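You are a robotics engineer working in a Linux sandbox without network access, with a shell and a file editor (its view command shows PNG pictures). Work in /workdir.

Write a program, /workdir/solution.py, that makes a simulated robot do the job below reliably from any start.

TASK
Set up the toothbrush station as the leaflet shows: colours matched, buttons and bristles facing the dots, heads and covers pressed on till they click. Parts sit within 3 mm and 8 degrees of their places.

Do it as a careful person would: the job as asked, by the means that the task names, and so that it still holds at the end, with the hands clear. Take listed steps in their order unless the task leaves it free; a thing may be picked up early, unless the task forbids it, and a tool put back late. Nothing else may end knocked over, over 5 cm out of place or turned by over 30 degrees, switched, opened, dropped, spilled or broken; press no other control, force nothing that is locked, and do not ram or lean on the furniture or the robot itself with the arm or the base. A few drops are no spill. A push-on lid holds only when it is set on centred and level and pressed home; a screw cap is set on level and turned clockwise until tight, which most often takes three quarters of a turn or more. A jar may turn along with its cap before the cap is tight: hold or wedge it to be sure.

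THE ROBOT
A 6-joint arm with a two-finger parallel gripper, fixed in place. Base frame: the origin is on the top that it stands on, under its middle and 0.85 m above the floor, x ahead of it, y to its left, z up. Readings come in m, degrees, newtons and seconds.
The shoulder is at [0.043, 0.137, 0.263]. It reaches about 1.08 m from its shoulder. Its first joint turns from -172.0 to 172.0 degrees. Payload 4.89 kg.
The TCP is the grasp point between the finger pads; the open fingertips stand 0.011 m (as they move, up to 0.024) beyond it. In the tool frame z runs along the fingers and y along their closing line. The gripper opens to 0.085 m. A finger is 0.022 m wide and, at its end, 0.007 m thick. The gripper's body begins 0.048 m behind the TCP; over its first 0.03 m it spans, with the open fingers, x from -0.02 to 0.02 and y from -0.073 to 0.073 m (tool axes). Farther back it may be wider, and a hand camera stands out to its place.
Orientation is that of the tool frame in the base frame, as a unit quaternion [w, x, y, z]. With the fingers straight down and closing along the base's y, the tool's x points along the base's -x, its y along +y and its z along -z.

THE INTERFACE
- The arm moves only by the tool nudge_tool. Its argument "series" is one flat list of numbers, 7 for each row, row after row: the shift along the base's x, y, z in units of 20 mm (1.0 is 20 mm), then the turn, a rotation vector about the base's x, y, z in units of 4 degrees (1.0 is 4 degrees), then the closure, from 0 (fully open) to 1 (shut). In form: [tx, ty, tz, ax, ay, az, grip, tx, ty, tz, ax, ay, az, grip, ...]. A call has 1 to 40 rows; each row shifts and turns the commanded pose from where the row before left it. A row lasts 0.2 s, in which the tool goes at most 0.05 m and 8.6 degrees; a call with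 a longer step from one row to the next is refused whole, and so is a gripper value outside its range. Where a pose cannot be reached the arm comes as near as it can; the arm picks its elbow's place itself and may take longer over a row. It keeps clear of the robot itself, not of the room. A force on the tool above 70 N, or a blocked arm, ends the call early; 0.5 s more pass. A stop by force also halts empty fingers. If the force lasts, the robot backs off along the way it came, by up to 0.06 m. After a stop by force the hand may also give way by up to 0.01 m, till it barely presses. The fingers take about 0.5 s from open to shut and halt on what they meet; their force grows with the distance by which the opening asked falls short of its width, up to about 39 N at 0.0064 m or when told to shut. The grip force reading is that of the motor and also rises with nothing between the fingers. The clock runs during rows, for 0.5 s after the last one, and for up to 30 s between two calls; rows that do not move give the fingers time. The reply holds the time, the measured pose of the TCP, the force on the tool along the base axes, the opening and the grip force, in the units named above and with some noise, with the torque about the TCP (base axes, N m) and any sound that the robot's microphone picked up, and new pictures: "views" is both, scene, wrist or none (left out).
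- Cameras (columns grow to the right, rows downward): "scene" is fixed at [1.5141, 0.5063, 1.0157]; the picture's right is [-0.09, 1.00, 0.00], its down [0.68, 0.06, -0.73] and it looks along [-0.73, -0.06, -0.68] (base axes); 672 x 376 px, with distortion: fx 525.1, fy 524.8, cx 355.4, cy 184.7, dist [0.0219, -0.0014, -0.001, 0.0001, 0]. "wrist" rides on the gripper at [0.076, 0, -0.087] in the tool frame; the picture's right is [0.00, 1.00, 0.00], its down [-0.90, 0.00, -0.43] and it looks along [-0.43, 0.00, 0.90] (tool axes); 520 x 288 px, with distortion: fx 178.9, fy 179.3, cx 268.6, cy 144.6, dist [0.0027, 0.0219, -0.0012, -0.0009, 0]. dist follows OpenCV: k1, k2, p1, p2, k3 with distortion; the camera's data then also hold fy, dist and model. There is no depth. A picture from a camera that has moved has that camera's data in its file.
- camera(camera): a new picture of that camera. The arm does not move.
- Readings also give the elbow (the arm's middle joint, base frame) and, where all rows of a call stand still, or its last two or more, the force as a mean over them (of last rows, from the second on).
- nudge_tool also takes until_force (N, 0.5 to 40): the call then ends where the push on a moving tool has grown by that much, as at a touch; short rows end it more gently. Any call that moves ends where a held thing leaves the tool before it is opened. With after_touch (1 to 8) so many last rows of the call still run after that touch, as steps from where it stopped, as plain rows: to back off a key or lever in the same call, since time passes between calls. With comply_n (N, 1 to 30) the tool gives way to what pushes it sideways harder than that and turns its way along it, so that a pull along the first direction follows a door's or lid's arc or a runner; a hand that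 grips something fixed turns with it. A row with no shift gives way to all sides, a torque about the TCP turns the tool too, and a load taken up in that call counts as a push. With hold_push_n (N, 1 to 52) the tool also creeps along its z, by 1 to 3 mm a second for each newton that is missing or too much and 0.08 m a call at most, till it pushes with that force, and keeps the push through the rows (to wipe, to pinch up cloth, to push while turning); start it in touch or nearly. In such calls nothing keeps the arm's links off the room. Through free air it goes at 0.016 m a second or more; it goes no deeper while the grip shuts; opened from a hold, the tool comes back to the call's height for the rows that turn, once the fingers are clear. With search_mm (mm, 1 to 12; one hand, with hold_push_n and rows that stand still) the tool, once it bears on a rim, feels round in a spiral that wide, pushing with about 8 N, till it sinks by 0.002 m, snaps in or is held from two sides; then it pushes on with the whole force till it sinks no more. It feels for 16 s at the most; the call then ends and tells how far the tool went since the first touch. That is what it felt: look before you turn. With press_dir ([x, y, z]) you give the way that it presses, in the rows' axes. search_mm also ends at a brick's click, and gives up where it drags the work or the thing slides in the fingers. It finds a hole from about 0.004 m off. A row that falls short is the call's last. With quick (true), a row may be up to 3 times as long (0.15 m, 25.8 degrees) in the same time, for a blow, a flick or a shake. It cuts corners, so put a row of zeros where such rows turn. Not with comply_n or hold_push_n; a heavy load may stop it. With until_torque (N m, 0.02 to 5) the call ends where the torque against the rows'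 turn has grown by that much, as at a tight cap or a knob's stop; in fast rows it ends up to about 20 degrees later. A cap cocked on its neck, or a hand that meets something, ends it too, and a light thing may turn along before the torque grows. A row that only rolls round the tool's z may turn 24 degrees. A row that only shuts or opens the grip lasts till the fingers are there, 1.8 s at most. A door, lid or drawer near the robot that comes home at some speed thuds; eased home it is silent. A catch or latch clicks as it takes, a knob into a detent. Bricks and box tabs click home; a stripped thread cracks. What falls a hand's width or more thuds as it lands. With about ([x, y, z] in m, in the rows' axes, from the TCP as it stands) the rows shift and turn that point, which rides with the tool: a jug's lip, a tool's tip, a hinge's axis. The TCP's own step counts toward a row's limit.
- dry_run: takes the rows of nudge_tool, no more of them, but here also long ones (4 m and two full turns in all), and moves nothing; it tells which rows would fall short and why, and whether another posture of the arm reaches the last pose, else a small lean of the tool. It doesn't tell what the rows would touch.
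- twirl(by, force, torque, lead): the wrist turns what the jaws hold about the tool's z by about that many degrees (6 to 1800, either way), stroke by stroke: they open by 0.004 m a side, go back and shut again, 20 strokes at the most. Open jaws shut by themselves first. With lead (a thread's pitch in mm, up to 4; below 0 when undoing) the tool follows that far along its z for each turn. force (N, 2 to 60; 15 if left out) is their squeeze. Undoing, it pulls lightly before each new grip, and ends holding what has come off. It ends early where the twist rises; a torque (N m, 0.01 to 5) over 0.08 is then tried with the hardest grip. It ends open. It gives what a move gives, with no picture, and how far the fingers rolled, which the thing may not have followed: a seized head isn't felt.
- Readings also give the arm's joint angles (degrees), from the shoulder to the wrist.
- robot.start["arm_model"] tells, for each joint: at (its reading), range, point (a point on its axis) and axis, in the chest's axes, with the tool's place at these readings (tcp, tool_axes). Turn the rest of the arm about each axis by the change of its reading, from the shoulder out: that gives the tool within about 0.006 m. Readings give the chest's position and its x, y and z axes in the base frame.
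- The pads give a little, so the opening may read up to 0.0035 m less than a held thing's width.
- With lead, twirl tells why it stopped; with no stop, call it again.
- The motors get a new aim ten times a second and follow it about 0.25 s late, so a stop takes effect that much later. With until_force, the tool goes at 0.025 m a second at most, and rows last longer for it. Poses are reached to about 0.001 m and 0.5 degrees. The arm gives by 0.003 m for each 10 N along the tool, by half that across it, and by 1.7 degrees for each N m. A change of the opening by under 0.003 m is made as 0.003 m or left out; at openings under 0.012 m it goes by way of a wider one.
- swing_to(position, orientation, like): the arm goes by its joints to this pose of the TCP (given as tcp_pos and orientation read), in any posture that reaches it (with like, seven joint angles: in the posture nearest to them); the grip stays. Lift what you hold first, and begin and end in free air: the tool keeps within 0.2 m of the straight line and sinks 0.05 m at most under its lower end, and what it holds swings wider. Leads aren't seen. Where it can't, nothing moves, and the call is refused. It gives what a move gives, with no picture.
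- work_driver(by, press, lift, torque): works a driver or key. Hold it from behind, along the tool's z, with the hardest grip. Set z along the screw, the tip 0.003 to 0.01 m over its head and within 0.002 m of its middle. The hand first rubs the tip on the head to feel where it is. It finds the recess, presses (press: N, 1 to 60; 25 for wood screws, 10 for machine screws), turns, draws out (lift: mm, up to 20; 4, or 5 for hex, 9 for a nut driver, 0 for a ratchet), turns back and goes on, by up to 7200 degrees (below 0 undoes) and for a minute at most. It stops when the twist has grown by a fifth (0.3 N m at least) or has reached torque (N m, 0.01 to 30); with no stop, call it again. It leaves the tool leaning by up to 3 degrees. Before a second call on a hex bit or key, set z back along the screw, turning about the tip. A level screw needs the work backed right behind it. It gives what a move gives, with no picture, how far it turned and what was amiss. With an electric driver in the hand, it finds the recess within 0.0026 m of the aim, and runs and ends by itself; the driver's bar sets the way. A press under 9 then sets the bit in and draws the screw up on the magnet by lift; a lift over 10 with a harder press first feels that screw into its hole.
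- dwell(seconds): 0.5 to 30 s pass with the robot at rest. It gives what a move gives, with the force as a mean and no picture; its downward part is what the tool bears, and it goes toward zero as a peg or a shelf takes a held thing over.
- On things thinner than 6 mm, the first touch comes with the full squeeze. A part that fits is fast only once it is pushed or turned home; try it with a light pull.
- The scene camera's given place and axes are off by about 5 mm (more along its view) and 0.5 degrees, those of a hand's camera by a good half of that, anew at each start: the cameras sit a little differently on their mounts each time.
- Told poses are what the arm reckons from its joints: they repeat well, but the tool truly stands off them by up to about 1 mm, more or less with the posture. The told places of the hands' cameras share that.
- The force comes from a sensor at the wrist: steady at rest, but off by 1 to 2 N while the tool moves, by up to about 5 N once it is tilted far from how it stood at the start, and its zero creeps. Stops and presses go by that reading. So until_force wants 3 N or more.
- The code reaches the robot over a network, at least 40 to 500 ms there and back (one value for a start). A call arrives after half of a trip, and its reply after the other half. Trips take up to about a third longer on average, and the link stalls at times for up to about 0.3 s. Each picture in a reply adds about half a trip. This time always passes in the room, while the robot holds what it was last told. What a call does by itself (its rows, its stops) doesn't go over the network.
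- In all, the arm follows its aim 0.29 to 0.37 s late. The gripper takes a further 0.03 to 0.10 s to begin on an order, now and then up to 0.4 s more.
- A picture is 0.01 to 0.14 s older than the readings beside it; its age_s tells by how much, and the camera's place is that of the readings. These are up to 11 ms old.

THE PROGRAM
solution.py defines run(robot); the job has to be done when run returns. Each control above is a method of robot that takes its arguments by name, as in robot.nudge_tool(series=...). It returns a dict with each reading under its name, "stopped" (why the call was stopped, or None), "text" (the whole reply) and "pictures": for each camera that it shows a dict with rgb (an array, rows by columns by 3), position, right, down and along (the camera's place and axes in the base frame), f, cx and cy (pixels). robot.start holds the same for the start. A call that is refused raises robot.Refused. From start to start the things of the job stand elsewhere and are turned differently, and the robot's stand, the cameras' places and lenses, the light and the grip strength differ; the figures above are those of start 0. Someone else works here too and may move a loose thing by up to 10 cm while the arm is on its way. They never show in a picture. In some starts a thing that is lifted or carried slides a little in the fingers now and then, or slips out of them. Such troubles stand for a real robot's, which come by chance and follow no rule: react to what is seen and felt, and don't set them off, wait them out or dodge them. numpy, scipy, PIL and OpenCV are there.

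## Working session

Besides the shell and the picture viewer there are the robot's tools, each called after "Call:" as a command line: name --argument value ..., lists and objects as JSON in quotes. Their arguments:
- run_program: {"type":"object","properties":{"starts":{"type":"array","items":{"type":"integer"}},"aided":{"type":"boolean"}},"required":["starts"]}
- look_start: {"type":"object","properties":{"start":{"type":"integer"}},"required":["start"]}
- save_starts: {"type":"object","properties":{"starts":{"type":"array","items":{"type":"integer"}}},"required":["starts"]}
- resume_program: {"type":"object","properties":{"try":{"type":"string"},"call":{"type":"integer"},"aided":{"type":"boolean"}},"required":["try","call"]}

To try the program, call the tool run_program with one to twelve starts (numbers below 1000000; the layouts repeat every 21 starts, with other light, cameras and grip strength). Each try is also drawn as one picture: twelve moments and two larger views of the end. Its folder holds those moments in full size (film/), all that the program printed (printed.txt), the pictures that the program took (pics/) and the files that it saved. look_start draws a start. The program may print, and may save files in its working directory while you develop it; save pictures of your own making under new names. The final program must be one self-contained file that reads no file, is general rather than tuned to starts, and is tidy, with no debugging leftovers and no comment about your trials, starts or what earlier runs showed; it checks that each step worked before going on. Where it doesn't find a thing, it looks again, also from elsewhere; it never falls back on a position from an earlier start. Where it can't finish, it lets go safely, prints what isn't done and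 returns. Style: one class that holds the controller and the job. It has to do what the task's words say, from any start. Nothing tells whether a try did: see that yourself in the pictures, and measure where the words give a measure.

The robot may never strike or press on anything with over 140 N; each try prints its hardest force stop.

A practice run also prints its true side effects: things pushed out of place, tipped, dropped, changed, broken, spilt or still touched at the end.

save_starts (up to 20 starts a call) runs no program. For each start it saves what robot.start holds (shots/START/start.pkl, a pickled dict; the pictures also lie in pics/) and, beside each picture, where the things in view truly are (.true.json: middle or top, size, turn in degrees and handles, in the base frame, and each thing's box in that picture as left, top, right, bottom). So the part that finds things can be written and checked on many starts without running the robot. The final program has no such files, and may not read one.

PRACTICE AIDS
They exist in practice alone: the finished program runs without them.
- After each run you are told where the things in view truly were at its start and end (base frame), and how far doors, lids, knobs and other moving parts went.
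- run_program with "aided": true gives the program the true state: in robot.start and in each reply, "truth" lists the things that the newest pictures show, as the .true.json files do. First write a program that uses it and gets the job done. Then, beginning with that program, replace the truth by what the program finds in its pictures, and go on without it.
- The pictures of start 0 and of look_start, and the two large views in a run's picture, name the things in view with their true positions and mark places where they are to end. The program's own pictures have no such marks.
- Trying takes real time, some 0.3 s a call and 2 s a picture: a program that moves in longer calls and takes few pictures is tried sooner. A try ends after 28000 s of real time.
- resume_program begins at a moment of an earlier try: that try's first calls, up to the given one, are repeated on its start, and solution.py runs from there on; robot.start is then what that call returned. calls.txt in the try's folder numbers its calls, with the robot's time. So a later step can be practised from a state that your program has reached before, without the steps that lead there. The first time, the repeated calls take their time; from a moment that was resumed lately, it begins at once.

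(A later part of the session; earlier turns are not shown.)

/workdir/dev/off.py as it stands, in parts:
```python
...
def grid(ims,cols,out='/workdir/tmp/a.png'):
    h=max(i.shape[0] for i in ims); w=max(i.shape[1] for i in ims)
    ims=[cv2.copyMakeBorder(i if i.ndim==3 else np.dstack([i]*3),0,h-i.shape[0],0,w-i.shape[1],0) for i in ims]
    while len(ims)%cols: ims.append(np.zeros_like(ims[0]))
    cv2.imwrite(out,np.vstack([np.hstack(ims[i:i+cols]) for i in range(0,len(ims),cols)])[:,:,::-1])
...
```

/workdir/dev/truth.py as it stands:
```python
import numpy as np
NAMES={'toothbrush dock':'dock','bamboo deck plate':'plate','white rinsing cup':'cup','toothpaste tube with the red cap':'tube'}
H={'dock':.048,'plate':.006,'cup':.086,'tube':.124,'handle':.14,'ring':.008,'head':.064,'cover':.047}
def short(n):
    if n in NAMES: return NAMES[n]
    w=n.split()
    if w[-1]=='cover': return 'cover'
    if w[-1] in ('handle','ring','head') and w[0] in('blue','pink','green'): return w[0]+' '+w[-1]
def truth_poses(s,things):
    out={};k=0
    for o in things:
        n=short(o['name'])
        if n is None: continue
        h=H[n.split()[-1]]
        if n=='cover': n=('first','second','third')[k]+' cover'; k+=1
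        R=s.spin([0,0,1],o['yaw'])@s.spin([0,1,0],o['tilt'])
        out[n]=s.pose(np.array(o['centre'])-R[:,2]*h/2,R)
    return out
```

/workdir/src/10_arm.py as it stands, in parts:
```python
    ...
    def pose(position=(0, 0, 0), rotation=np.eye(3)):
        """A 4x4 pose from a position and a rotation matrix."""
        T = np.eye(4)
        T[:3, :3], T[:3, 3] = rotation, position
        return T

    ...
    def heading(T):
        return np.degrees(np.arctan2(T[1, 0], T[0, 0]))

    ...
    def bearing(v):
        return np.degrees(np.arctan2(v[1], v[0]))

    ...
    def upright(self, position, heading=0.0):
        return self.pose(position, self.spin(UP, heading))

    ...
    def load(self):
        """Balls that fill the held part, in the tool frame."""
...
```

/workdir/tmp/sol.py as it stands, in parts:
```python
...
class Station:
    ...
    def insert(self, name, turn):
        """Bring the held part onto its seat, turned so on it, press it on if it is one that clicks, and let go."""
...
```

View /workdir/tmp/a.png

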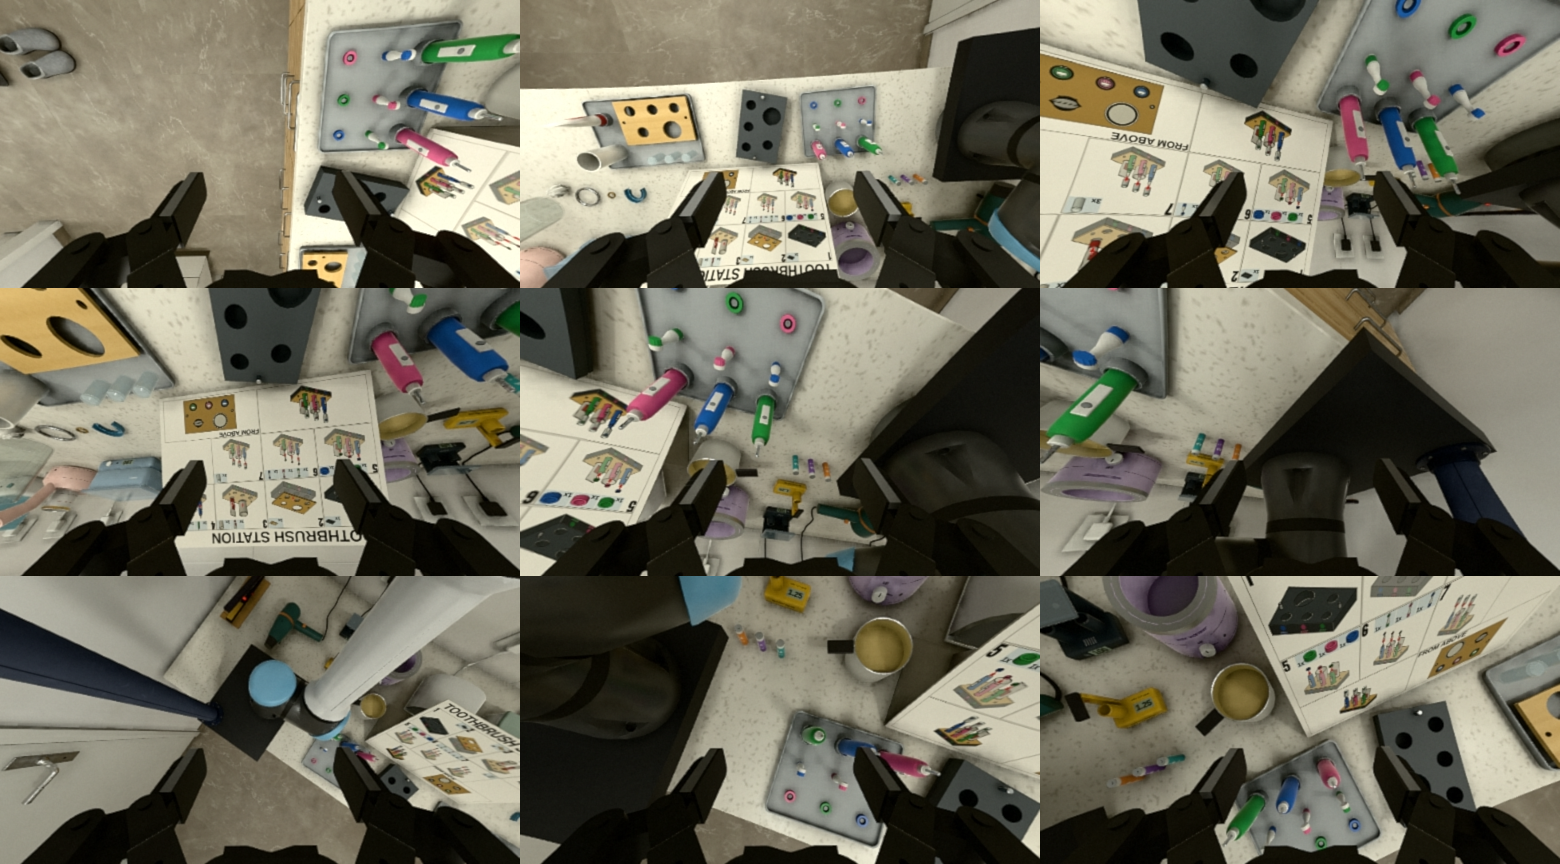

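```bash
cd /workdir && cat src/30_vision.py | sed -n 110,300p
```

```text
        faces = (centre, normal, paint)
        lengthwise = [(here[:-1] + here[1:]) / 2, here[1:] - here[:-1],
                      *(np.stack([f, np.roll(f, 1, 1)], 2) for f in faces)]
        round_it = [part[sharp[1:]] for part in [(here + ahead)[1:-1] / 2, (ahead - here)[1:-1],
                                                 *(np.stack([f[:-1], f[1:]], 2) for f in faces)]]
        edges = [np.concatenate([a.reshape(-1, *a.shape[2:]), b.reshape(-1, *b.shape[2:])])
                 for a, b in zip(lengthwise, round_it)]
        return edges, (np.linalg.inv(place), profile, bool(box))

    def shapes(self, name):
        """The painted shapes of a part. No edge is taken from a face painted '' or from beside one painted 'mute'."""
        kind, colour = self.kind(name), name.split()[0]
        at = lambda x, y, z=0.0: self.pose([x, y, z])
        facing = lambda y, z, lean=0.0: self.pose([0, y, z], self.spin([1, 0, 0], 90 - lean))
        slab = lambda half, z, paint, side: [(0, 0, "mute"), (0, half, side), (z, half, paint), (z, 0, "")]
        label = lambda half, paint: [(0, half, ""), (0.0001, half, paint), (0.0001, 0, "")]
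        bore = lambda r, z, depth, paint, wall: [(z, r + 0.003, paint), (z, r, wall), (z - depth, r, "")]
        if kind == "dock":
            return [self.lathe(slab((0.0998, 0.0623), 0.034, "dark", "mute"), box=(30, 20))] + [
                self.lathe(bore(r, 0.034, 0.002, "bright", ""), at(x, y)) for x, y, r in WELLS.values()]
        if kind == "plate":
            return [self.lathe(slab((0.1, 0.0625), 0.006, "wood", "mute"), box=(30, 20))] + [
                self.lathe(bore(r, 0.006, 0.003, "wood", "mute"), at(x, y)) for x, y, r in WELLS.values()]
        if kind in ("rack", "tray"):
            return [self.lathe(slab(BULK[kind][0][2:], 0.011, "dark", "dark"), box=(30, 24))]
        if kind == "leaflet":
            return [self.lathe(slab((0.056, 0.035), 0.0002, "wood", ""), LEAFLET @ at(*LEAFLET_PANEL), box=(16, 10))]
        if kind == "cup":
            return [self.lathe([(0, 0, "any"), (0, 0.0245, "any"), (0.0858, 0.0285, "bright"), (0.0858, 0.0255, ""),
                                (0.004, 0.0215, ""), (0.004, 0, "")])]
        if kind == "tube":
            return [self.lathe([(0, 0, ""), (0, 0.0138, "mute"), (0.016, 0.0138, "red"), (0.0285, 0.0138, "any"),
                                (0.05, (0.0159, 0.0132), "any"), (0.08, (0.0184, 0.0097), "any"),
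                                (0.1, (0.02, 0.0053), "any"), (0.125, (0.0215, 0.0004), "any"), (0.125, 0, "")]),
                    self.lathe(label((0.012, 0.018), "red"), facing(-0.0114, 0.0655, 6.8), box=(8, 12))]
        if kind == "handle":
            return [self.lathe([(0, 0, ""), (0, 0.012, ""), (0.003, 0.0132, "mute"), (0.028, 0.0133, colour),
                                (0.076, 0.0131, colour), (0.095, 0.0124, colour), (0.1122, 0.0104, colour),
                                (0.1122, 0.0059, ""), (0.121, 0.0059, ""), (0.121, 0.0017, ""), (0.14, 0.0017, ""),
                                (0.14, 0, "")]),
                    self.lathe(label((0.0056, 0.0225), "not " + colour), facing(-0.0111, 0.068), box=(4, 14))]
        if kind == "ring":
            return [self.lathe([(0, 0.008, colour), (0, 0.01, ""), (0.008, 0.01, colour), (0.008, 0.0063, ""),
                                (0, 0.0063, colour), (0, 0.008, "")])]
        if kind == "head":
            return [self.lathe([(0, 0, ""), (0, 0.0068, ""), (0.0035, 0.0068, colour), (0.0162, 0.0068, "any"),
                                (0.02, 0.0068, "any"), (0.038, 0.0035, "any"), (0.049, 0.0034, ""), (0.052, 0.0034, ""),
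                                (0.052, 0, "")]),
                    self.lathe(slab(0.0063, 0.005, "", ""), facing(0.0037, 0.0576)),
                    self.lathe([(0, 0, ""), (0, 0.0056, colour), (0.0058, 0.0056, colour), (0.0058, 0, "")],
                               facing(-0.0013, 0.0576))]
        return [self.lathe([(0, 0, "clear"), (0, 0.0125, "clear"), (0.042, 0.0129, "clear"), (0.045, 0.0117, "clear"),
                            (0.047, 0.009, "clear"), (0.047, 0, "")])]

    def model(self, name):
        if name not in self.models:
            edges, bodies = zip(*self.shapes(name))
            self.models[name] = [np.concatenate(parts) for parts in zip(*edges)], bodies
        return self.models[name]

    def inside(self, name, points):
        """Which points, in the part's frame, lie within its round shapes."""
        hit = np.zeros(points.shape[:-1], bool)
        for inverse, profile, is_box in [] if name in ("dock", "plate") else self.model(name)[1]:
            if is_box:
                continue
            p = self.apply(inverse, points)
            top = np.argmax(profile[:, 2]) + 1
            within = lambda wall, margin: sum((p[..., k] / np.maximum(
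                np.interp(p[..., 2], wall[:, 2], wall[:, k], 0, 0) + margin, 1e-6)) ** 2 for k in (0, 1)) < 1
            hollow = within(profile[:top - 1:-1], 0.0003) if self.kind(name) in ("ring", "cup") else False
            hit |= within(profile[:top], -0.0004) & ~np.array(hollow)
        return hit

    def outline(self, name, T, view):
        """The borders of a part's paints that a picture should show: points, pixels, outward directions, paints."""
        points, tangents, centres, normals, paints = self.model(name)[0]
        eye = (view.told @ self.mount)[:3, 3]
        local_eye = self.apply(np.linalg.inv(T), eye)
        front = np.einsum("nkj,nj->nk", normals, local_eye - points) > 0
        shown = np.where(front, paints, "")
        rank = (shown != "") * 1 + ((shown != "") & (shown != "any"))
        keep = np.flatnonzero((shown[:, 0] != shown[:, 1]) & (shown != "mute").all(1))
        side = rank[keep].argmax(1)
        points, tangents, paints = points[keep], self.unit(tangents[keep]), shown[keep, side]
        inward = self.unit(centres[keep, side] - points)
        rays = points[:, None] + self.unit(local_eye - points)[:, None] * np.geomspace(0.0015, 0.09, 16)[:, None]
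        hidden = self.inside(name, rays).any(1)
        hidden |= (self.distance(self.apply(T, rays[:, ::2]), (name, "rack", "tray", "clutter")) < -0.0015).any(1)
        pixels, along, within = (self.project(view, self.apply(T, points + d)) for d in (0, 2e-4 * tangents, 2e-4 * inward))
        outward = self.unit((along - pixels)[:, ::-1] * [1, -1])
        outward *= np.sign(((pixels - within) * outward).sum(1))[:, None]
        points = self.apply(T, points)
        in_tool = self.apply(np.linalg.inv(view.tool), points)
        free = (np.abs(in_tool[:, 1]) < view.gap / 2 + 0.001) & (in_tool[:, 2] > -0.025) & (name == self.held)
        if len(points):
            free |= self.sample(self.layer(view, "free hand"), pixels) > 0.99
            free &= (self.sample(self.layer(view, "free load"), pixels) > 0.99) | (name == self.held)
        use = free & ~hidden & (pixels > 5).all(1) & (pixels < np.array(view.rgb.shape[1::-1]) - 6).all(1)
        use &= np.linalg.norm(along - pixels, axis=1) > 0.25 * 2e-4 * view.focal[0] / np.linalg.norm(points - eye, axis=1)
        return points[use], pixels[use], outward[use], paints[use]

    # -------------------------------------------------------------------- fitting

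    def find_edges(self, view, pixels, outward, paints, reach):
        """How far out (pixels) each border really lies, and how far that can be trusted."""
        steps = np.arange(-reach - 1, reach + 1.01, 0.5)
        grid = pixels[:, None] + steps[:, None] * outward[:, None]
        sideways = outward[:, None, ::-1] * [1, -1]
        offsets, trust = np.zeros(len(pixels)), np.zeros(len(pixels))
        for paint in set(paints):
            these = paints == paint
            image = self.layer(view, "edge " + paint)
            values = sum(self.sample(image, grid[these] + k * sideways[these]) for k in (-1, 0, 1)) / 3
            drop = values[:, :-2] - values[:, 2:]
            if paint == "any":
                drop = np.abs(drop)
            elif paint == "clear":
                drop = np.maximum(drop[..., 0] + 0.02, 0) * (0.03 + np.minimum(np.abs(drop[..., 1]), 0.15))
            best = np.clip((drop * np.exp(-0.5 * (steps[1:-1] / (reach + 0.5)) ** 2)).argmax(1), 1, drop.shape[1] - 2)
            before, peak, after = (drop[np.arange(len(best)), best + k] for k in (-1, 0, 1))
            fine = np.clip((before - after) / np.minimum(2 * (before + after - 2 * peak), -1e-9), -1, 1)
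            offsets[these] = steps[best + 1] + 0.5 * fine
            floor = {"clear": 0.003, "bright": 0.008}.get(paint, 0.015)
            trust[these] = np.clip(peak / max(0.6 * np.median(peak), floor), 0, 1) ** 2 * (0.4 if paint == "any" else 1)
        return offsets, trust

    def fit(self, parts, views, reach=0.005, calibrate=False):
        """Fit outlines to pictures. parts: name -> (pose, axes, leeway along and about these axes).

        Gives each name its pose, the share of its outline that was found, and the number of outline points."""
        names = list(parts)
        poses = {name: parts[name][0].copy() for name in names}
        leeway = np.concatenate([np.array(parts[name][2]) * np.repeat([1, np.pi / 180], 3) for name in names]
                                + [[0.004] * 3 + [0.007] * 3] * calibrate)
        total, shares = np.zeros(len(leeway)), {}
        for narrow in (1, 1, 0.7, 0.5, 0.35, 0.25, 0.2, 0.15):
            rows, offsets, weights, scales = [], [], [], []
            for k, name in enumerate(names):
                axes, found = parts[name][1], []
                pivot = self.middle(name, poses[name])
                for view in views:
                    points, pixels, outward, paints = self.outline(name, poses[name], view)
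                    if len(points) < 4:
                        continue
                    eye = view.told @ self.mount
                    pull = np.stack([((self.project(view, points + d) - pixels) * outward).sum(1)
                                     for d in 1e-5 * np.eye(3)], 1) / 1e-5
                    span = np.round(2 * max(narrow * reach * np.median(np.linalg.norm(pull, axis=1)), 2)) / 2
                    offset, trust = self.find_edges(view, pixels, outward, paints, span)
                    row = np.zeros((len(points), len(leeway)))
                    row[:, 6 * k:6 * k + 6] = np.hstack([pull @ axes, np.cross(points - pivot, pull) @ axes])
                    if calibrate:
                        row[:, -6:] = -np.hstack([pull @ eye[:3, :3], np.cross(points - eye[:3, 3], pull) @ eye[:3, :3]])
                    rows.append(row * leeway)
                    offsets.append(offset)
                    weights.append(trust * min(1, 60 / len(points)))
                    scales.append(np.full(len(points), 0.3 * span))
                    found.append((np.abs(offset) < 1.1) & (trust > 0.2))
                count = sum(map(len, found))
                shares[name] = (np.concatenate(found).mean() if count >= 20 else 0.0), count
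            if not rows:
                break
            rows, offsets, weights, scales = map(np.concatenate, (rows, offsets, weights, scales))
            step = np.zeros(len(leeway))
            for k in range(6):
                weight = weights / (1 + ((offsets - rows @ step) / (scales * max(1, 4 - 1.5 * k))) ** 2)
                step = np.linalg.solve(rows.T @ (rows * weight[:, None]) + np.eye(len(step)),
                                       rows.T @ (offsets * weight) - total)
            total += step
            step = (step * leeway).reshape(-1, 6)
            for name, move in zip(names, step):
                axes, pivot = parts[name][1], self.middle(name, poses[name])
                turn = Rotation.from_rotvec(axes @ move[3:]).as_matrix()
                poses[name] = self.pose(pivot + axes @ move[:3] - turn @ pivot, turn) @ poses[name]
            if calibrate:
                self.mount = self.mount @ self.pose(step[-1, :3], Rotation.from_rotvec(step[-1, 3:]).as_matrix())
        return {name: SimpleNamespace(pose=poses[name], share=shares[name][0], count=shares[name][1]) for name in names}

    def middle(self, name, T):
        return self.apply(T, [0, 0, max(row[1] for row in BULK[self.kind(name)]) / 2])

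    def refine(self, name, T, views, leeway, axes=np.eye(3), reach=0.005):
        return self.fit({name: (T, axes, leeway)}, views, reach)[name]
```

```bash
cd /workdir && cat src/60_job.py; cat > tmp/t60.py <<'E'
import sys; sys.path.insert(0,'/workdir/dev')
from off import *
for d in sorted(glob.glob('/workdir/runs/021_start*')):
    l=[x for x in open(d+'/dev.log') if 'mount' in x]
    print(d[-11:], l[0].strip() if l else None)
E
python tmp/t60.py; head -20 runs/021_start22/dev.log
```

```text
    # -------------------------------------------------------------------- the job

    def run(self):
        try:
            self.persist(self.survey)
            for name in ORDER:
                if self.kind(name) == "handle" and not any(self.kind(part) == "handle" for part in self.done):
                    for cover in COVERS:
                        if self.tilt(self.poses[cover]) > 30:
                            self.persist(self.stand_up, cover)
                self.persist(self.install, name)
                self.done.append(name)
            self.persist(self.locate, "plate")
            for cover in COVERS:
                self.persist(self.true_up, cover)
        except (Setback, self.robot.Refused) as trouble:
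            print("Stopped:", trouble)
        self.withdraw()
        left = [name for name in ORDER if name not in self.done]
        print("Not done: " + ", ".join(left) if left else "The toothbrush station is set up.")

    def persist(self, step, *part):
        """Repeat a step until it finds its work done, clearing up after each setback."""
        setbacks, troubled = 0, False
        for self.round in range(16):
            try:
                if troubled:
                    self.recover()
                if troubled and self.calibrated:
                    self.reshape(0.085)
                    self.search()
                troubled = False
                if step(*part):
                    return
            except (Setback, self.robot.Refused) as trouble:
                self.trace("SETBACK", part, trouble)
                print("Setback:", trouble)
                setbacks, troubled = setbacks + 1, True
                if setbacks > 7:
                    break
        raise Setback("too many tries at the " + (part[0] if part else "survey of the bench"))

    def install(self, name):
        """Look at a part and, unless it is in its place, bring it one move nearer to that."""
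        kind = self.kind(name)
        self.reshape(0.085)
        if SEATS[kind][0] != "dock" and self.off_seat(name)[0] > 0.015:
            self.recheck(name)
        views = self.locate(name)
        distance, turn = self.off_seat(name)
        if kind not in PRESSED and distance < 0.003 and turn < min(4 + self.round / 2, 6.5):
            return True
        self.check_neighbours(name, views)
        options = self.plan_fitting(name, kind in ROUND)
        if not options and kind in ("handle", "tube"):
            options = self.plan_fitting(name, True)
        if options:
            grasp, end = options[0]
            self.take(name, grasp, views)
            self.insert(name, np.linalg.inv(self.seat(name)) @ end)
        else:
            self.restage(name, views)
        return name in self.clicked

    def stand_up(self, name):
        """Look at a part and, unless it stands upright, bring it one move nearer to that."""
        self.reshape(0.085)
        views = self.locate(name)
        if self.tilt(self.poses[name]) < 30:
            return True
        self.check_neighbours(name, views)
        self.restage(name, views)
        return False

    def true_up(self, cover):
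        """Look at a finished brush and, unless it faces the dots, turn it so."""
        name = self.carrier(cover)
        self.reshape(0.085)
        fit = self.orient(name, self.poses[name], self.inspect(name))
        if fit.share < self.enough(name):
            raise Setback("the " + name + " is no longer where it was")
        self.poses[name] = fit.pose
        turn = self.wrap(self.heading(self.poses["dock"]) - self.heading(fit.pose))
        if abs(turn) < min(3.5 + self.round / 2, 6):
            return True
        self.twist(cover, turn)
        return False

    def off_seat(self, name):
        """How far a part is from its place: distance and degrees."""
        off = np.linalg.inv(self.seat(name)) @ self.poses[name]
        return np.linalg.norm(off[:3, 3]), max(self.tilt(off), 0 if self.kind(name) in ROUND else abs(self.heading(off)))

    def restage(self, name, views):
        """Stand a part at a free spot, or else lay it there so that it can be stood up next."""
        spots = self.free_spots(name)
        standing = (option for spot in spots for option in self.plan_standing(name, self.poses[name], spot))
        laying = [(option, spot) for spot in spots for option in self.plan_laying(name, spot)[:12]]
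        promising = (option for option, spot in laying if self.plan_standing(name, option[1], spot))
        for grasp, end in chain(standing, promising, (option for option, _ in laying)):
            self.take(name, grasp, views)
            return self.set_down(end)
        raise Setback("the hand can't get at the " + name)

    def recover(self):
        """Set down what is still held, open the hand and draw it back."""
        if self.held and not self.holding():
            self.mislay()
        if self.held:
            self.park()
        else:
            self.set_gap(max(self.gap, self.grasp.opening if self.grasp else 0))
            self.shift(0.04 * UP, until_force=10)

    def mislay(self):
        """Guess where a part fell: back to where it came from, onto its seat, or else somewhere under the hand."""
        name, self.held = self.held, None
        under = (self.tool @ self.in_hand)[:3, 3] * [1, 1, 0]
        unpressed = self.moved(self.seat(name), HEAD_TRAVEL * UP * (self.kind(name) == "head"))
        places = [T for T in (self.grasp.source, unpressed) if np.linalg.norm(T[:2, 3] - under[:2]) < 0.012]
        self.poses[name] = places[0] if places else self.upright(under)
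        if not places:
            self.lost.add(name)

    def withdraw(self):
        """End with the hand empty and clear of everything."""
        try:
            if self.held:
                self.recover()
            self.travel(self.pose(self.apply(self.bench, [-0.1, -0.2, 0.4]), self.hand(self.heading(self.bench) + 90)))
        except (Setback, self.robot.Refused) as trouble:
            print("The hand could not be drawn back:", trouble)
021_start22 [96 428s] mount [-2.4  2.7 -1.7 -0.2  0.1  0.2] bench [0.7 0.1 0. ] 2.1273689411594194
021_start26 [23 77s] mount [ 0.9  0.9 -4.8 -0.2 -0.2 -0.1] bench [ 0.5 -0.4 -0. ] -42.537801905480364
021_start32 [56 165s] mount [ 0.5 -3.2  1.9 -0.  -0.  -0.3] bench [ 0.7  0.1 -0. ] 0.2963638929935439
021_start35 [23 86s] mount [-0.7  2.8 -4.6 -0.4  0.3  0. ] bench [0.7 0.1 0. ] -0.09036131649278502
021_start36 [23 79s] mount [ 1.  -4.  -2.3 -0.   0.3 -0.1] bench [ 0.7  0.1 -0. ] 0.7343491063642561
021_start37 [25 76s] mount [-2.5 -3.   4.4 -0.1 -0.   0.2] bench [0.7 0.1 0. ] 1.1920894760345684
021_start38 [23 80s] mount [ 2.8  0.8  4.8  0.1 -0.2 -0.2] bench [ 0.4  0.5 -0. ] 46.30128130362379
021_start39 [23 91s] mount [-0.4  2.6 -1.4 -0.3  0.   0.1] bench [ 0.7  0.1 -0. ] 0.3443319459572954
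021_start40 [23 83s] mount [ 1.4  0.2 -1.5  0.  -0.1 -0.1] bench [ 0.7  0.1 -0. ] 0.2846094179568494
021_start41 None
021_start46 [23 82s] mount [-0.2 -0.8 -0.2 -0.3 -0.1  0.2] bench [ 0.6 -0.4 -0. ] -43.358606867659745
021_start49 [23 83s] mount [ 0.6  1.9 -0.6 -0.1  0.2  0. ] bench [ 0.5 -0.3 -0. ] -44.98415482052559
[5 14s] camera 2 0.84 [-0.4  1.1  0.7 -0.2  0.2  0. ]
[5 14s] detect blue handle None
[7 20s] detect cup None
[9 33s] detect blue head None
[9 33s] detect blue head None
[11 48s] detect blue head None
[11 48s] detect blue head None
[11 48s] SETBACK the blue head is not to be seen []
[18 71s] camera 2 0.83 [-1.2  2.3  0.7 -0.2  0.2  0.1]
[18 71s] detect blue handle None
[20 79s] detect green handle None
[22 91s] detect green handle None
[22 91s] SETBACK the green handle is not to be seen []
[31 118s] camera 3 0.76 [-2.2  2.  -1.3 -0.2  0.2  0. ]
[31 118s] detect green handle None
[35 134s] detect green handle None
[35 134s] SETBACK the green handle is not to be seen []
[44 161s] camera 3 0.79 [-3.4  2.5 -1.2 -0.2  0.3  0.1]
[44 161s] detect green handle None
[48 179s] detect green handle None
```

```bash
cd /workdir && python - <<'E'
import sys; sys.path.insert(0,'dev')
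from off import *
import PIL.Image as I
f=sorted(glob.glob('runs/021_start22/pics/0*_wrist.png'))
print([x[-13:-10] for x in f][:30])
ims=[np.array(I.open(f).convert('RGB')) for f in f[:12]]
grid(ims,3)
E
sed -n 1,30p runs/021_start22/calls.log | cut -c1-220; head -12 runs/021_start32/dev.log
```

```text
['000', '004', '007', '010', '013', '016', '023', '026', '029', '032', '039', '042', '044', '047', '049', '056', '058', '061', '064', '066', '072', '075', '077', '080', '084', '087', '090', '093', '097']
1 2.2 7  [0.5482, -0.148, 0.3606] F [0.2, 0.1, -0.6]  g 0.0852 0.1  
2 6.6 17  [0.583, -0.0703, 0.4502] F [-0.1, 0.4, -0.2] [-0.12, 0.28, -0.23] g 0.0852 0.2  
3 cam
4 13.5 27  [0.3003, -0.4298, 0.3218] F [0.2, -1.7, -0.6] [0.07, -1.56, -0.66] g 0.0852 0.1  
5 cam
6 20.2 13  [0.2876, -0.4375, 0.5455] F [0.2, -1.1, -0.5] [0.09, -0.65, -0.24] g 0.0852 0.0  
7 cam
8 33.1 13  [0.2617, -0.6044, 0.4331] F [-0.2, -1.3, -0.3] [0.04, -1.4, -0.27] g 0.0852 0.2  
9 cam
10 48.0 13  [0.2878, -0.438, 0.5454] F [0.2, -0.8, -0.8] [0.13, -0.71, -0.53] g 0.0852 0.0  
11 cam
12 55.4 2  [0.2878, -0.438, 0.5454] F [0.3, -1.1, -0.7] [0.16, -0.94, -0.5] g 0.0852 0.0  
13 57.9 3 {'until_force': 10} [0.2877, -0.438, 0.5859] F [0.0, -0.7, -0.6]  g 0.0852 0.1  
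14 59.0 1  [0.2877, -0.438, 0.5859] F [0.3, -0.9, -0.6] [0.13, -0.77, -0.55] g 0.0852 0.0  
15 64.6 23  [0.5838, -0.0702, 0.4504] F [0.4, -0.1, -0.4] [0.38, 0.08, -0.22] g 0.0852 0.1  
16 cam
17 70.8 24  [0.3575, -0.4936, 0.3213] F [-0.1, -1.3, -0.5] [0.19, -1.38, -0.51] g 0.0852 0.0  
18 cam
19 78.6 14  [0.2869, -0.4311, 0.5456] F [0.2, -1.1, -0.5] [0.15, -1.01, 0.01] g 0.0852 0.1  
20 cam
21 91.4 13  [0.2991, -0.4237, 0.3213] F [0.0, -1.4, 0.2] [0.02, -1.69, -0.36] g 0.0852 0.0  
22 cam
23 97.6 2  [0.2991, -0.4237, 0.3213] F [-0.2, -1.8, -0.1] [0.0, -1.58, -0.14] g 0.0852 0.0  
24 100.1 3 {'until_force': 10} [0.2991, -0.4237, 0.3609] F [0.2, -1.5, -0.8]  g 0.0852 0.0  
25 101.2 1  [0.2991, -0.4237, 0.3608] F [0.2, -1.7, -0.5] [0.21, -1.65, -0.6] g 0.0852 0.1  
26 106.7 23  [0.5838, -0.0701, 0.4507] F [0.1, 0.1, 0.2] [0.37, 0.14, 0.03] g 0.0852 0.0  
27 cam
28 113.5 26  [0.3822, -0.3649, 0.243] F [0.2, -1.8, -0.1] [0.29, -1.88, -0.41] g 0.0852 0.1  
29 cam
30 117.6 14  [0.4062, -0.4858, 0.4326] F [-0.1, -1.8, -0.7] [-0.01, -1.73, -0.28] g 0.0852 0.2  
[11 25s] camera 5 0.97 [ 1.1 -3.2  1.7  0.  -0.  -0.4]
[17 71s] !!! MOVED dock [681. -22.  24.] -> [674. -81.  24.] 21.0 0
[23 86s] camera 6 0.34 [-0.6 -3.4  1.8 -0.   0.1 -0.2]
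[27 94s] locate dock 2 share 0.26 n531 margin 0.01 err[12.  53.3  0.2] y178 t0/0
[27 94s] search {'dock'}
[40 127s] locate dock 2 share 0.97 n520 margin 0.64 err[-0.1 -0.6 -0. ] y0 t0/0
[44 136s] locate plate 2 share 0.91 n334 margin 0.42 err[-0.6  0.6 -0. ] y-0 t0/0
[56 165s] camera 6 0.97 [ 0.5 -3.2  1.9 -0.  -0.  -0.3]
[56 165s] mount [ 0.5 -3.2  1.9 -0.  -0.  -0.3] bench [ 0.7  0.1 -0. ] 0.2963638929935439
[56 165s]   found dock err[-0.6 -0.  -0. ] y0 t0/0
[56 165s]   found plate err[-1.3  0.9 -0. ] y-0 t0/0
[56 165s]   found blue handle err[ 0.3  0.5 -0. ] y-3 t0/0
```

View /workdir/tmp/a.png

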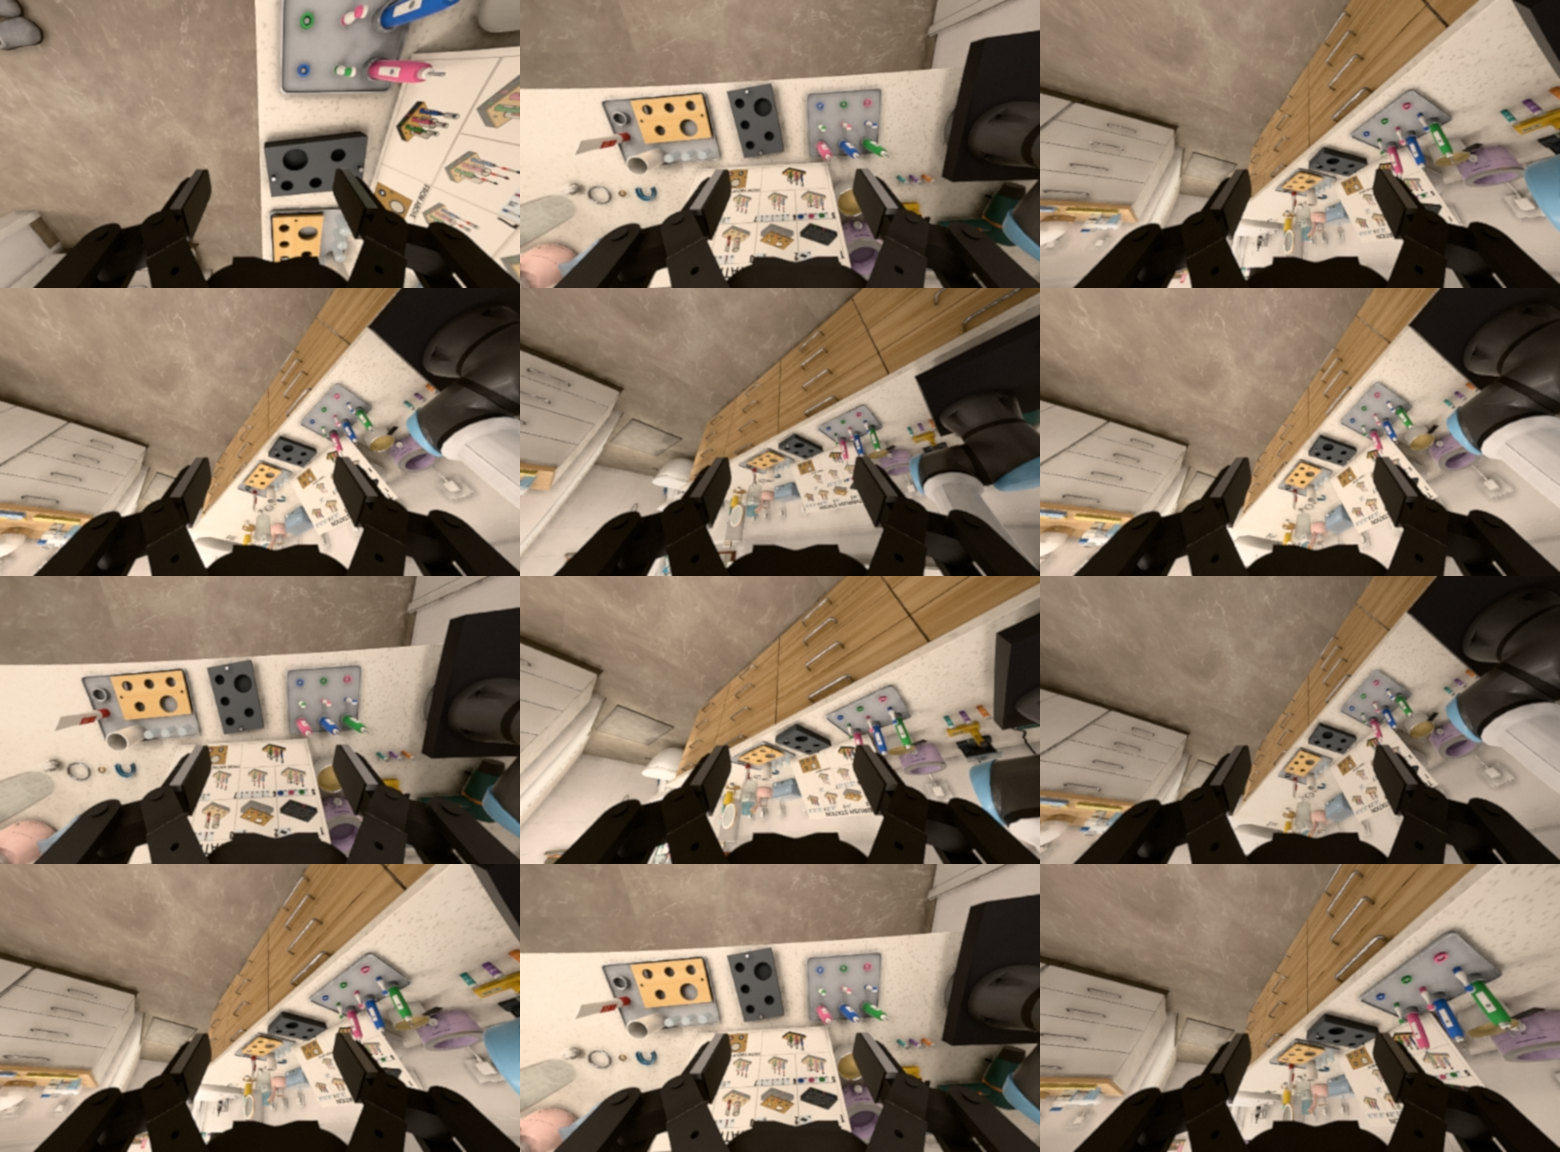

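```bash
cd /workdir && cat > tmp/t61.py <<'E'
import sys; sys.path.insert(0,'/workdir/dev')
from off import *
import json
for d in sorted(glob.glob('/workdir/runs/0[12][01789]_start*')):
    f=d+'/pics/000_scene.json'
    if not os.path.exists(f): continue
    cks=sorted(glob.glob(d+'/ck_*.pkl'))
    if not cks: continue
    try: K=pickle.load(open(cks[0],'rb'))
    except Exception as e: continue
    if 'bench' not in K: continue
    j=json.load(open(f)); eye,along=np.array(j['position']),np.array(j['along']); c=eye-along*eye[2]/along[2]
    s=sol.Station
    if 'S' not in globals(): S,_=load(3)
    G=S.upright(c,S.bearing(c))@S.pose([0,.11,0]); D=np.linalg.inv(G)@K['bench']
    print(d[-12:], (D[:2,3]*1000).round(), round(S.heading(D),1), K['bench'][:2,3].round(3), round(S.heading(K['bench']),1))
E
python tmp/t61.py; cat src/10_arm.py | sed -n 1,140p
```

```text
s/017_start0 [178. -20.] 0.8 [0.487 0.602] 45.1
/017_start10 [-98.   3.] 2.0 [0.679 0.097] 0.7
/017_start12 [ 66. -13.] -1.5 [0.677 0.141] 2.2
/017_start13 [-49.  89.] 9.5 [0.682 0.098] 0.9
/017_start14 [ 3. 30.] 3.4 [0.681 0.098] -0.2
s/017_start2 [-125.   12.] 3.1 [0.681 0.093] 0.6
s/017_start3 [-30. -11.] 1.0 [0.374 0.514] 45.9
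s/017_start4 [-116.  -13.] -4.5 [ 0.586 -0.375] -45.2
s/017_start5 [ 86. -12.] 1.8 [ 0.551 -0.417] -43.5
s/017_start6 [ 86. -65.] -3.2 [0.685 0.097] 1.1
s/017_start7 [-344.  104.] 24.5 [ 0.324 -0.027] -21.4
s/017_start8 [-49.  84.] 10.0 [0.681 0.093] 1.3
/019_start11 [-135.  -10.] 0.1 [0.682 0.096] -0.2
/019_start12 [ 66. -13.] -1.4 [0.677 0.141] 2.3
/019_start14 [ 2. 30.] 3.2 [0.681 0.098] -0.4
/019_start15 [ 62. -53.] -0.8 [0.68  0.092] 2.2
/019_start17 [14. 10.] 2.3 [0.376 0.513] 45.1
/019_start18 [-140.   16.] 3.0 [0.681 0.101] 0.9
/019_start19 [29. 70.] 6.4 [0.687 0.098] -0.5
/019_start20 [  93. -124.] -6.5 [0.681 0.095] 2.6
/019_start25 [-107.   30.] 0.1 [ 0.58  -0.374] -44.5
/019_start28 [-157.   14.] -2.9 [ 0.552 -0.334] -45.2
s/019_start5 [ 86. -12.] 1.6 [ 0.551 -0.416] -43.6
s/019_start9 [ 44. -38.] 0.8 [0.675 0.089] 2.3
/021_start22 [39. 21.] 5.1 [0.681 0.095] 2.1
/021_start26 [ 81. -61.] -0.8 [ 0.54  -0.416] -42.5
/021_start32 [-132.   26.] 3.1 [0.678 0.102] 0.3
/021_start35 [-14.  25.] 3.7 [0.681 0.09 ] -0.1
/021_start36 [-98. -83.] -5.4 [0.681 0.101] 0.7
/021_start37 [79. 47.] 6.0 [0.683 0.1  ] 1.2
/021_start38 [-29.  25.] 4.9 [0.378 0.514] 46.3
/021_start39 [-168.   14.] 3.1 [0.677 0.091] 0.3
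/021_start40 [-127.  -90.] -6.2 [0.677 0.097] 0.3
/021_start41 [0. 0.] -0.0 [0.613 0.078] -3.0
/021_start46 [-115.  -12.] -2.1 [ 0.579 -0.378] -43.4
/021_start49 [-162.  -17.] -4.8 [ 0.548 -0.342] -45.0
    # ------------------------------------------------------------------ geometry

    @staticmethod
    def unit(v):
        v = np.asarray(v, float)
        return v / np.maximum(np.linalg.norm(v, axis=-1, keepdims=True), 1e-12)

    @staticmethod
    def pose(position=(0, 0, 0), rotation=np.eye(3)):
        """A 4x4 pose from a position and a rotation matrix."""
        T = np.eye(4)
        T[:3, :3], T[:3, 3] = rotation, position
        return T

    @staticmethod
    def spin(axis, degrees):
        return Rotation.from_rotvec(np.asarray(axis, float) * np.radians(degrees)).as_matrix()

    @staticmethod
    def moved(T, shift):
        T = T.copy()
        T[..., :3, 3] += shift
        return T

    @staticmethod
    def apply(T, points):
        return np.asarray(points, float) @ T[:3, :3].T + T[:3, 3]

    @staticmethod
    def heading(T):
        return np.degrees(np.arctan2(T[1, 0], T[0, 0]))

    @staticmethod
    def bearing(v):
        return np.degrees(np.arctan2(v[1], v[0]))

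    @staticmethod
    def tilt(T):
        return np.degrees(np.arccos(np.clip(T[2, 2], -1, 1)))

    @staticmethod
    def wrap(degrees):
        return (degrees + 180) % 360 - 180

    def upright(self, position, heading=0.0):
        return self.pose(position, self.spin(UP, heading))

    def hand(self, azimuth, lean=0.0, flip=False):
        """Tool rotation: fingers leaning toward the azimuth, camera behind them unless flipped."""
        R = self.spin(UP, azimuth) @ self.spin([0, 1, 0], 180 - lean)
        return R @ self.spin(UP, 180) if flip else R

    @staticmethod
    def tip(gap):
        """How far the fingertips stand beyond the TCP at an opening."""
        return np.sqrt(0.0572 ** 2 - (gap / 2 - 0.0055) ** 2) - 0.0326

    # ---------------------------------------------------------------- kinematics

    def read_arm(self):
        model = self.robot.start["arm_model"]
        point, axis = np.array(model["point"]), np.array(model["axis"])
        across = lambda v: np.linalg.norm(v - axis[1] * (v @ axis[1]))
        self.hub = point[0] + np.round(self.robot.start["chest position"], 3)
        self.upper, self.fore = across(point[3] - point[1]), across(point[4] - point[3])
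        self.side = (point[5] - point[0]) @ axis[1]
        self.neck = abs((point[6] - point[5]) @ axis[5])
        self.shank = (np.array(model["tcp"]) - point[5]) @ axis[6]
        self.limits = np.delete(np.array(model["range"]), 2, axis=0) + [3, -3]
        self.limits[[1, 2, 4]] = (-26, 120), (12, 158.3), (22, 135)
        self.fixtures["stand"] = [(self.pose(middle), np.array(half), is_round) for middle, half, is_round in STAND]

    def solve(self, T):
        """Joint angles (elbow up) of a stack of tool poses; NaN where out of range or folded up too far."""
        z = T[..., :3, 2]
        wrist = T[..., :3, 3] - self.shank * z - self.hub
        with np.errstate(invalid="ignore"):
            pan = np.arctan2(wrist[..., 1], wrist[..., 0]) - np.arcsin(
                self.side / np.hypot(wrist[..., 0], wrist[..., 1]))
            out = np.stack([np.cos(pan), np.sin(pan), 0 * pan], -1)
            left = np.cross(UP, out)
            neck = self.unit(np.cross(z, left))
            end = wrist - self.neck * neck
            r, h = (end * out).sum(-1), end[..., 2]
            elbow = np.arccos((r * r + h * h - self.upper ** 2 - self.fore ** 2) / (2 * self.upper * self.fore))
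            lift = np.arctan2(r, h) - np.arctan2(self.fore * np.sin(elbow), self.upper + self.fore * np.cos(elbow))
            pitch = np.arctan2(-neck[..., 2], (neck * out).sum(-1))
            roll = np.arctan2((T[..., :3, 1] * neck).sum(-1), -(T[..., :3, 0] * neck).sum(-1))
            q = np.degrees(np.stack([pan, lift, elbow, lift + elbow - pitch,
                                     np.arccos((z * left).sum(-1)), roll], -1))
            q[~((q >= self.limits[:, 0]) & (q <= self.limits[:, 1])).all(-1) | (q[..., 1] + q[..., 2] > FOLD)] = np.nan
        return q

    def forward(self, q):
        """Tool poses of a stack of joint angles, and the balls that fill the arm's links."""
        pan, lift, elbow, bend, yaw, roll = np.radians(q).T[..., None]
        out = np.hstack([np.cos(pan), np.sin(pan), 0 * pan])
        left = np.cross(UP, out)
        ray = lambda angle: np.sin(angle) * out + np.cos(angle) * UP
        joint = self.hub + self.upper * ray(lift)
        end = joint + self.fore * ray(lift + elbow)
        neck = ray(lift + elbow - bend + np.pi / 2)
        z = np.cos(yaw) * left + np.sin(yaw) * np.cross(left, neck)
        x = -np.cos(roll) * neck - np.sin(roll) * np.cross(z, neck)
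        wrist = end + self.side * left + self.neck * neck
        T = np.tile(np.eye(4), (len(q), 1, 1))
        T[:, :3] = np.stack([x, np.cross(z, x), z, wrist + self.shank * z], -1)
        links = [(self.hub + self.side * left, joint + self.side * left, 0.06, 8),
                 (joint + self.side * left, joint, 0.065, 3), (joint, end, 0.047, 10),
                 (end - 0.025 * left, end + self.side * left, 0.044, 5),
                 (end + self.side * left - 0.025 * neck, wrist, 0.044, 4)]
        balls = [np.linspace(a, b, n, axis=1) for a, b, _, n in links]
        return T, np.concatenate(balls, 1), np.concatenate([[r] * n for _, _, r, n in links])

    # ----------------------------------------------------------------- clearance

    def hand_balls(self, gap):
        """Balls (x, y, z, radius in the tool frame) that fill the gripper and its camera."""
        y, z = gap / 2, self.tip(gap)
        hinge = np.array([0, y + 0.024, z - 0.051, 0.012])
        crank = np.array([0, 0.056 + 0.07 * gap, -0.066 - 0.26 * gap, 0.012])
        finger = [[x, y + 0.0035, z - d, 0.0037] for x in (-0.0078, 0, 0.0078) for d in (0.0035, 0.012, 0.021, 0.03)]
        finger += [[0, y + 0.0075, z - d, 0.0068] for d in (0.012, 0.022, 0.032)]
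        finger += [[x, y + 0.011, z - 0.046, 0.0115] for x in (-0.007, 0.007)]
        finger += [[x, y / 2 + 0.011, z / 2 - 0.06, 0.0105] for x in (-0.01, 0.01)]
        finger += list(np.linspace(hinge, crank, 4)) + [[0, 0.012, -0.072, 0.024], [0, 0.03, -0.088, 0.02]]
        body = [[0, 0, -d, 0.042] for d in (0.115, 0.145, 0.175, 0.205, 0.235, 0.265)]
        body += [[0.083, 0, -0.102, 0.026], [0.05, 0, -0.115, 0.016], [-0.043, 0, -0.105, 0.028]]
        return np.vstack([finger, np.array(finger) * [1, -1, 1, 1], body])

    def solids(self, skip=()):
        """What the hand must miss: (pose, half sizes, is round) of the fixtures and of the known parts."""
        found = [solid for name, group in self.fixtures.items() if name not in skip for solid in group]
        for name, T in self.poses.items():
            if name not in skip and name != self.held and name not in self.lost:
                found += [(T @ self.pose([*(at or (0, 0)), (low + high) / 2]), np.array([x, y or x, (high - low) / 2]), not y)
                          for low, high, x, y, *at in BULK[self.kind(name)]]
        return found

    def distance(self, points, skip=()):
```

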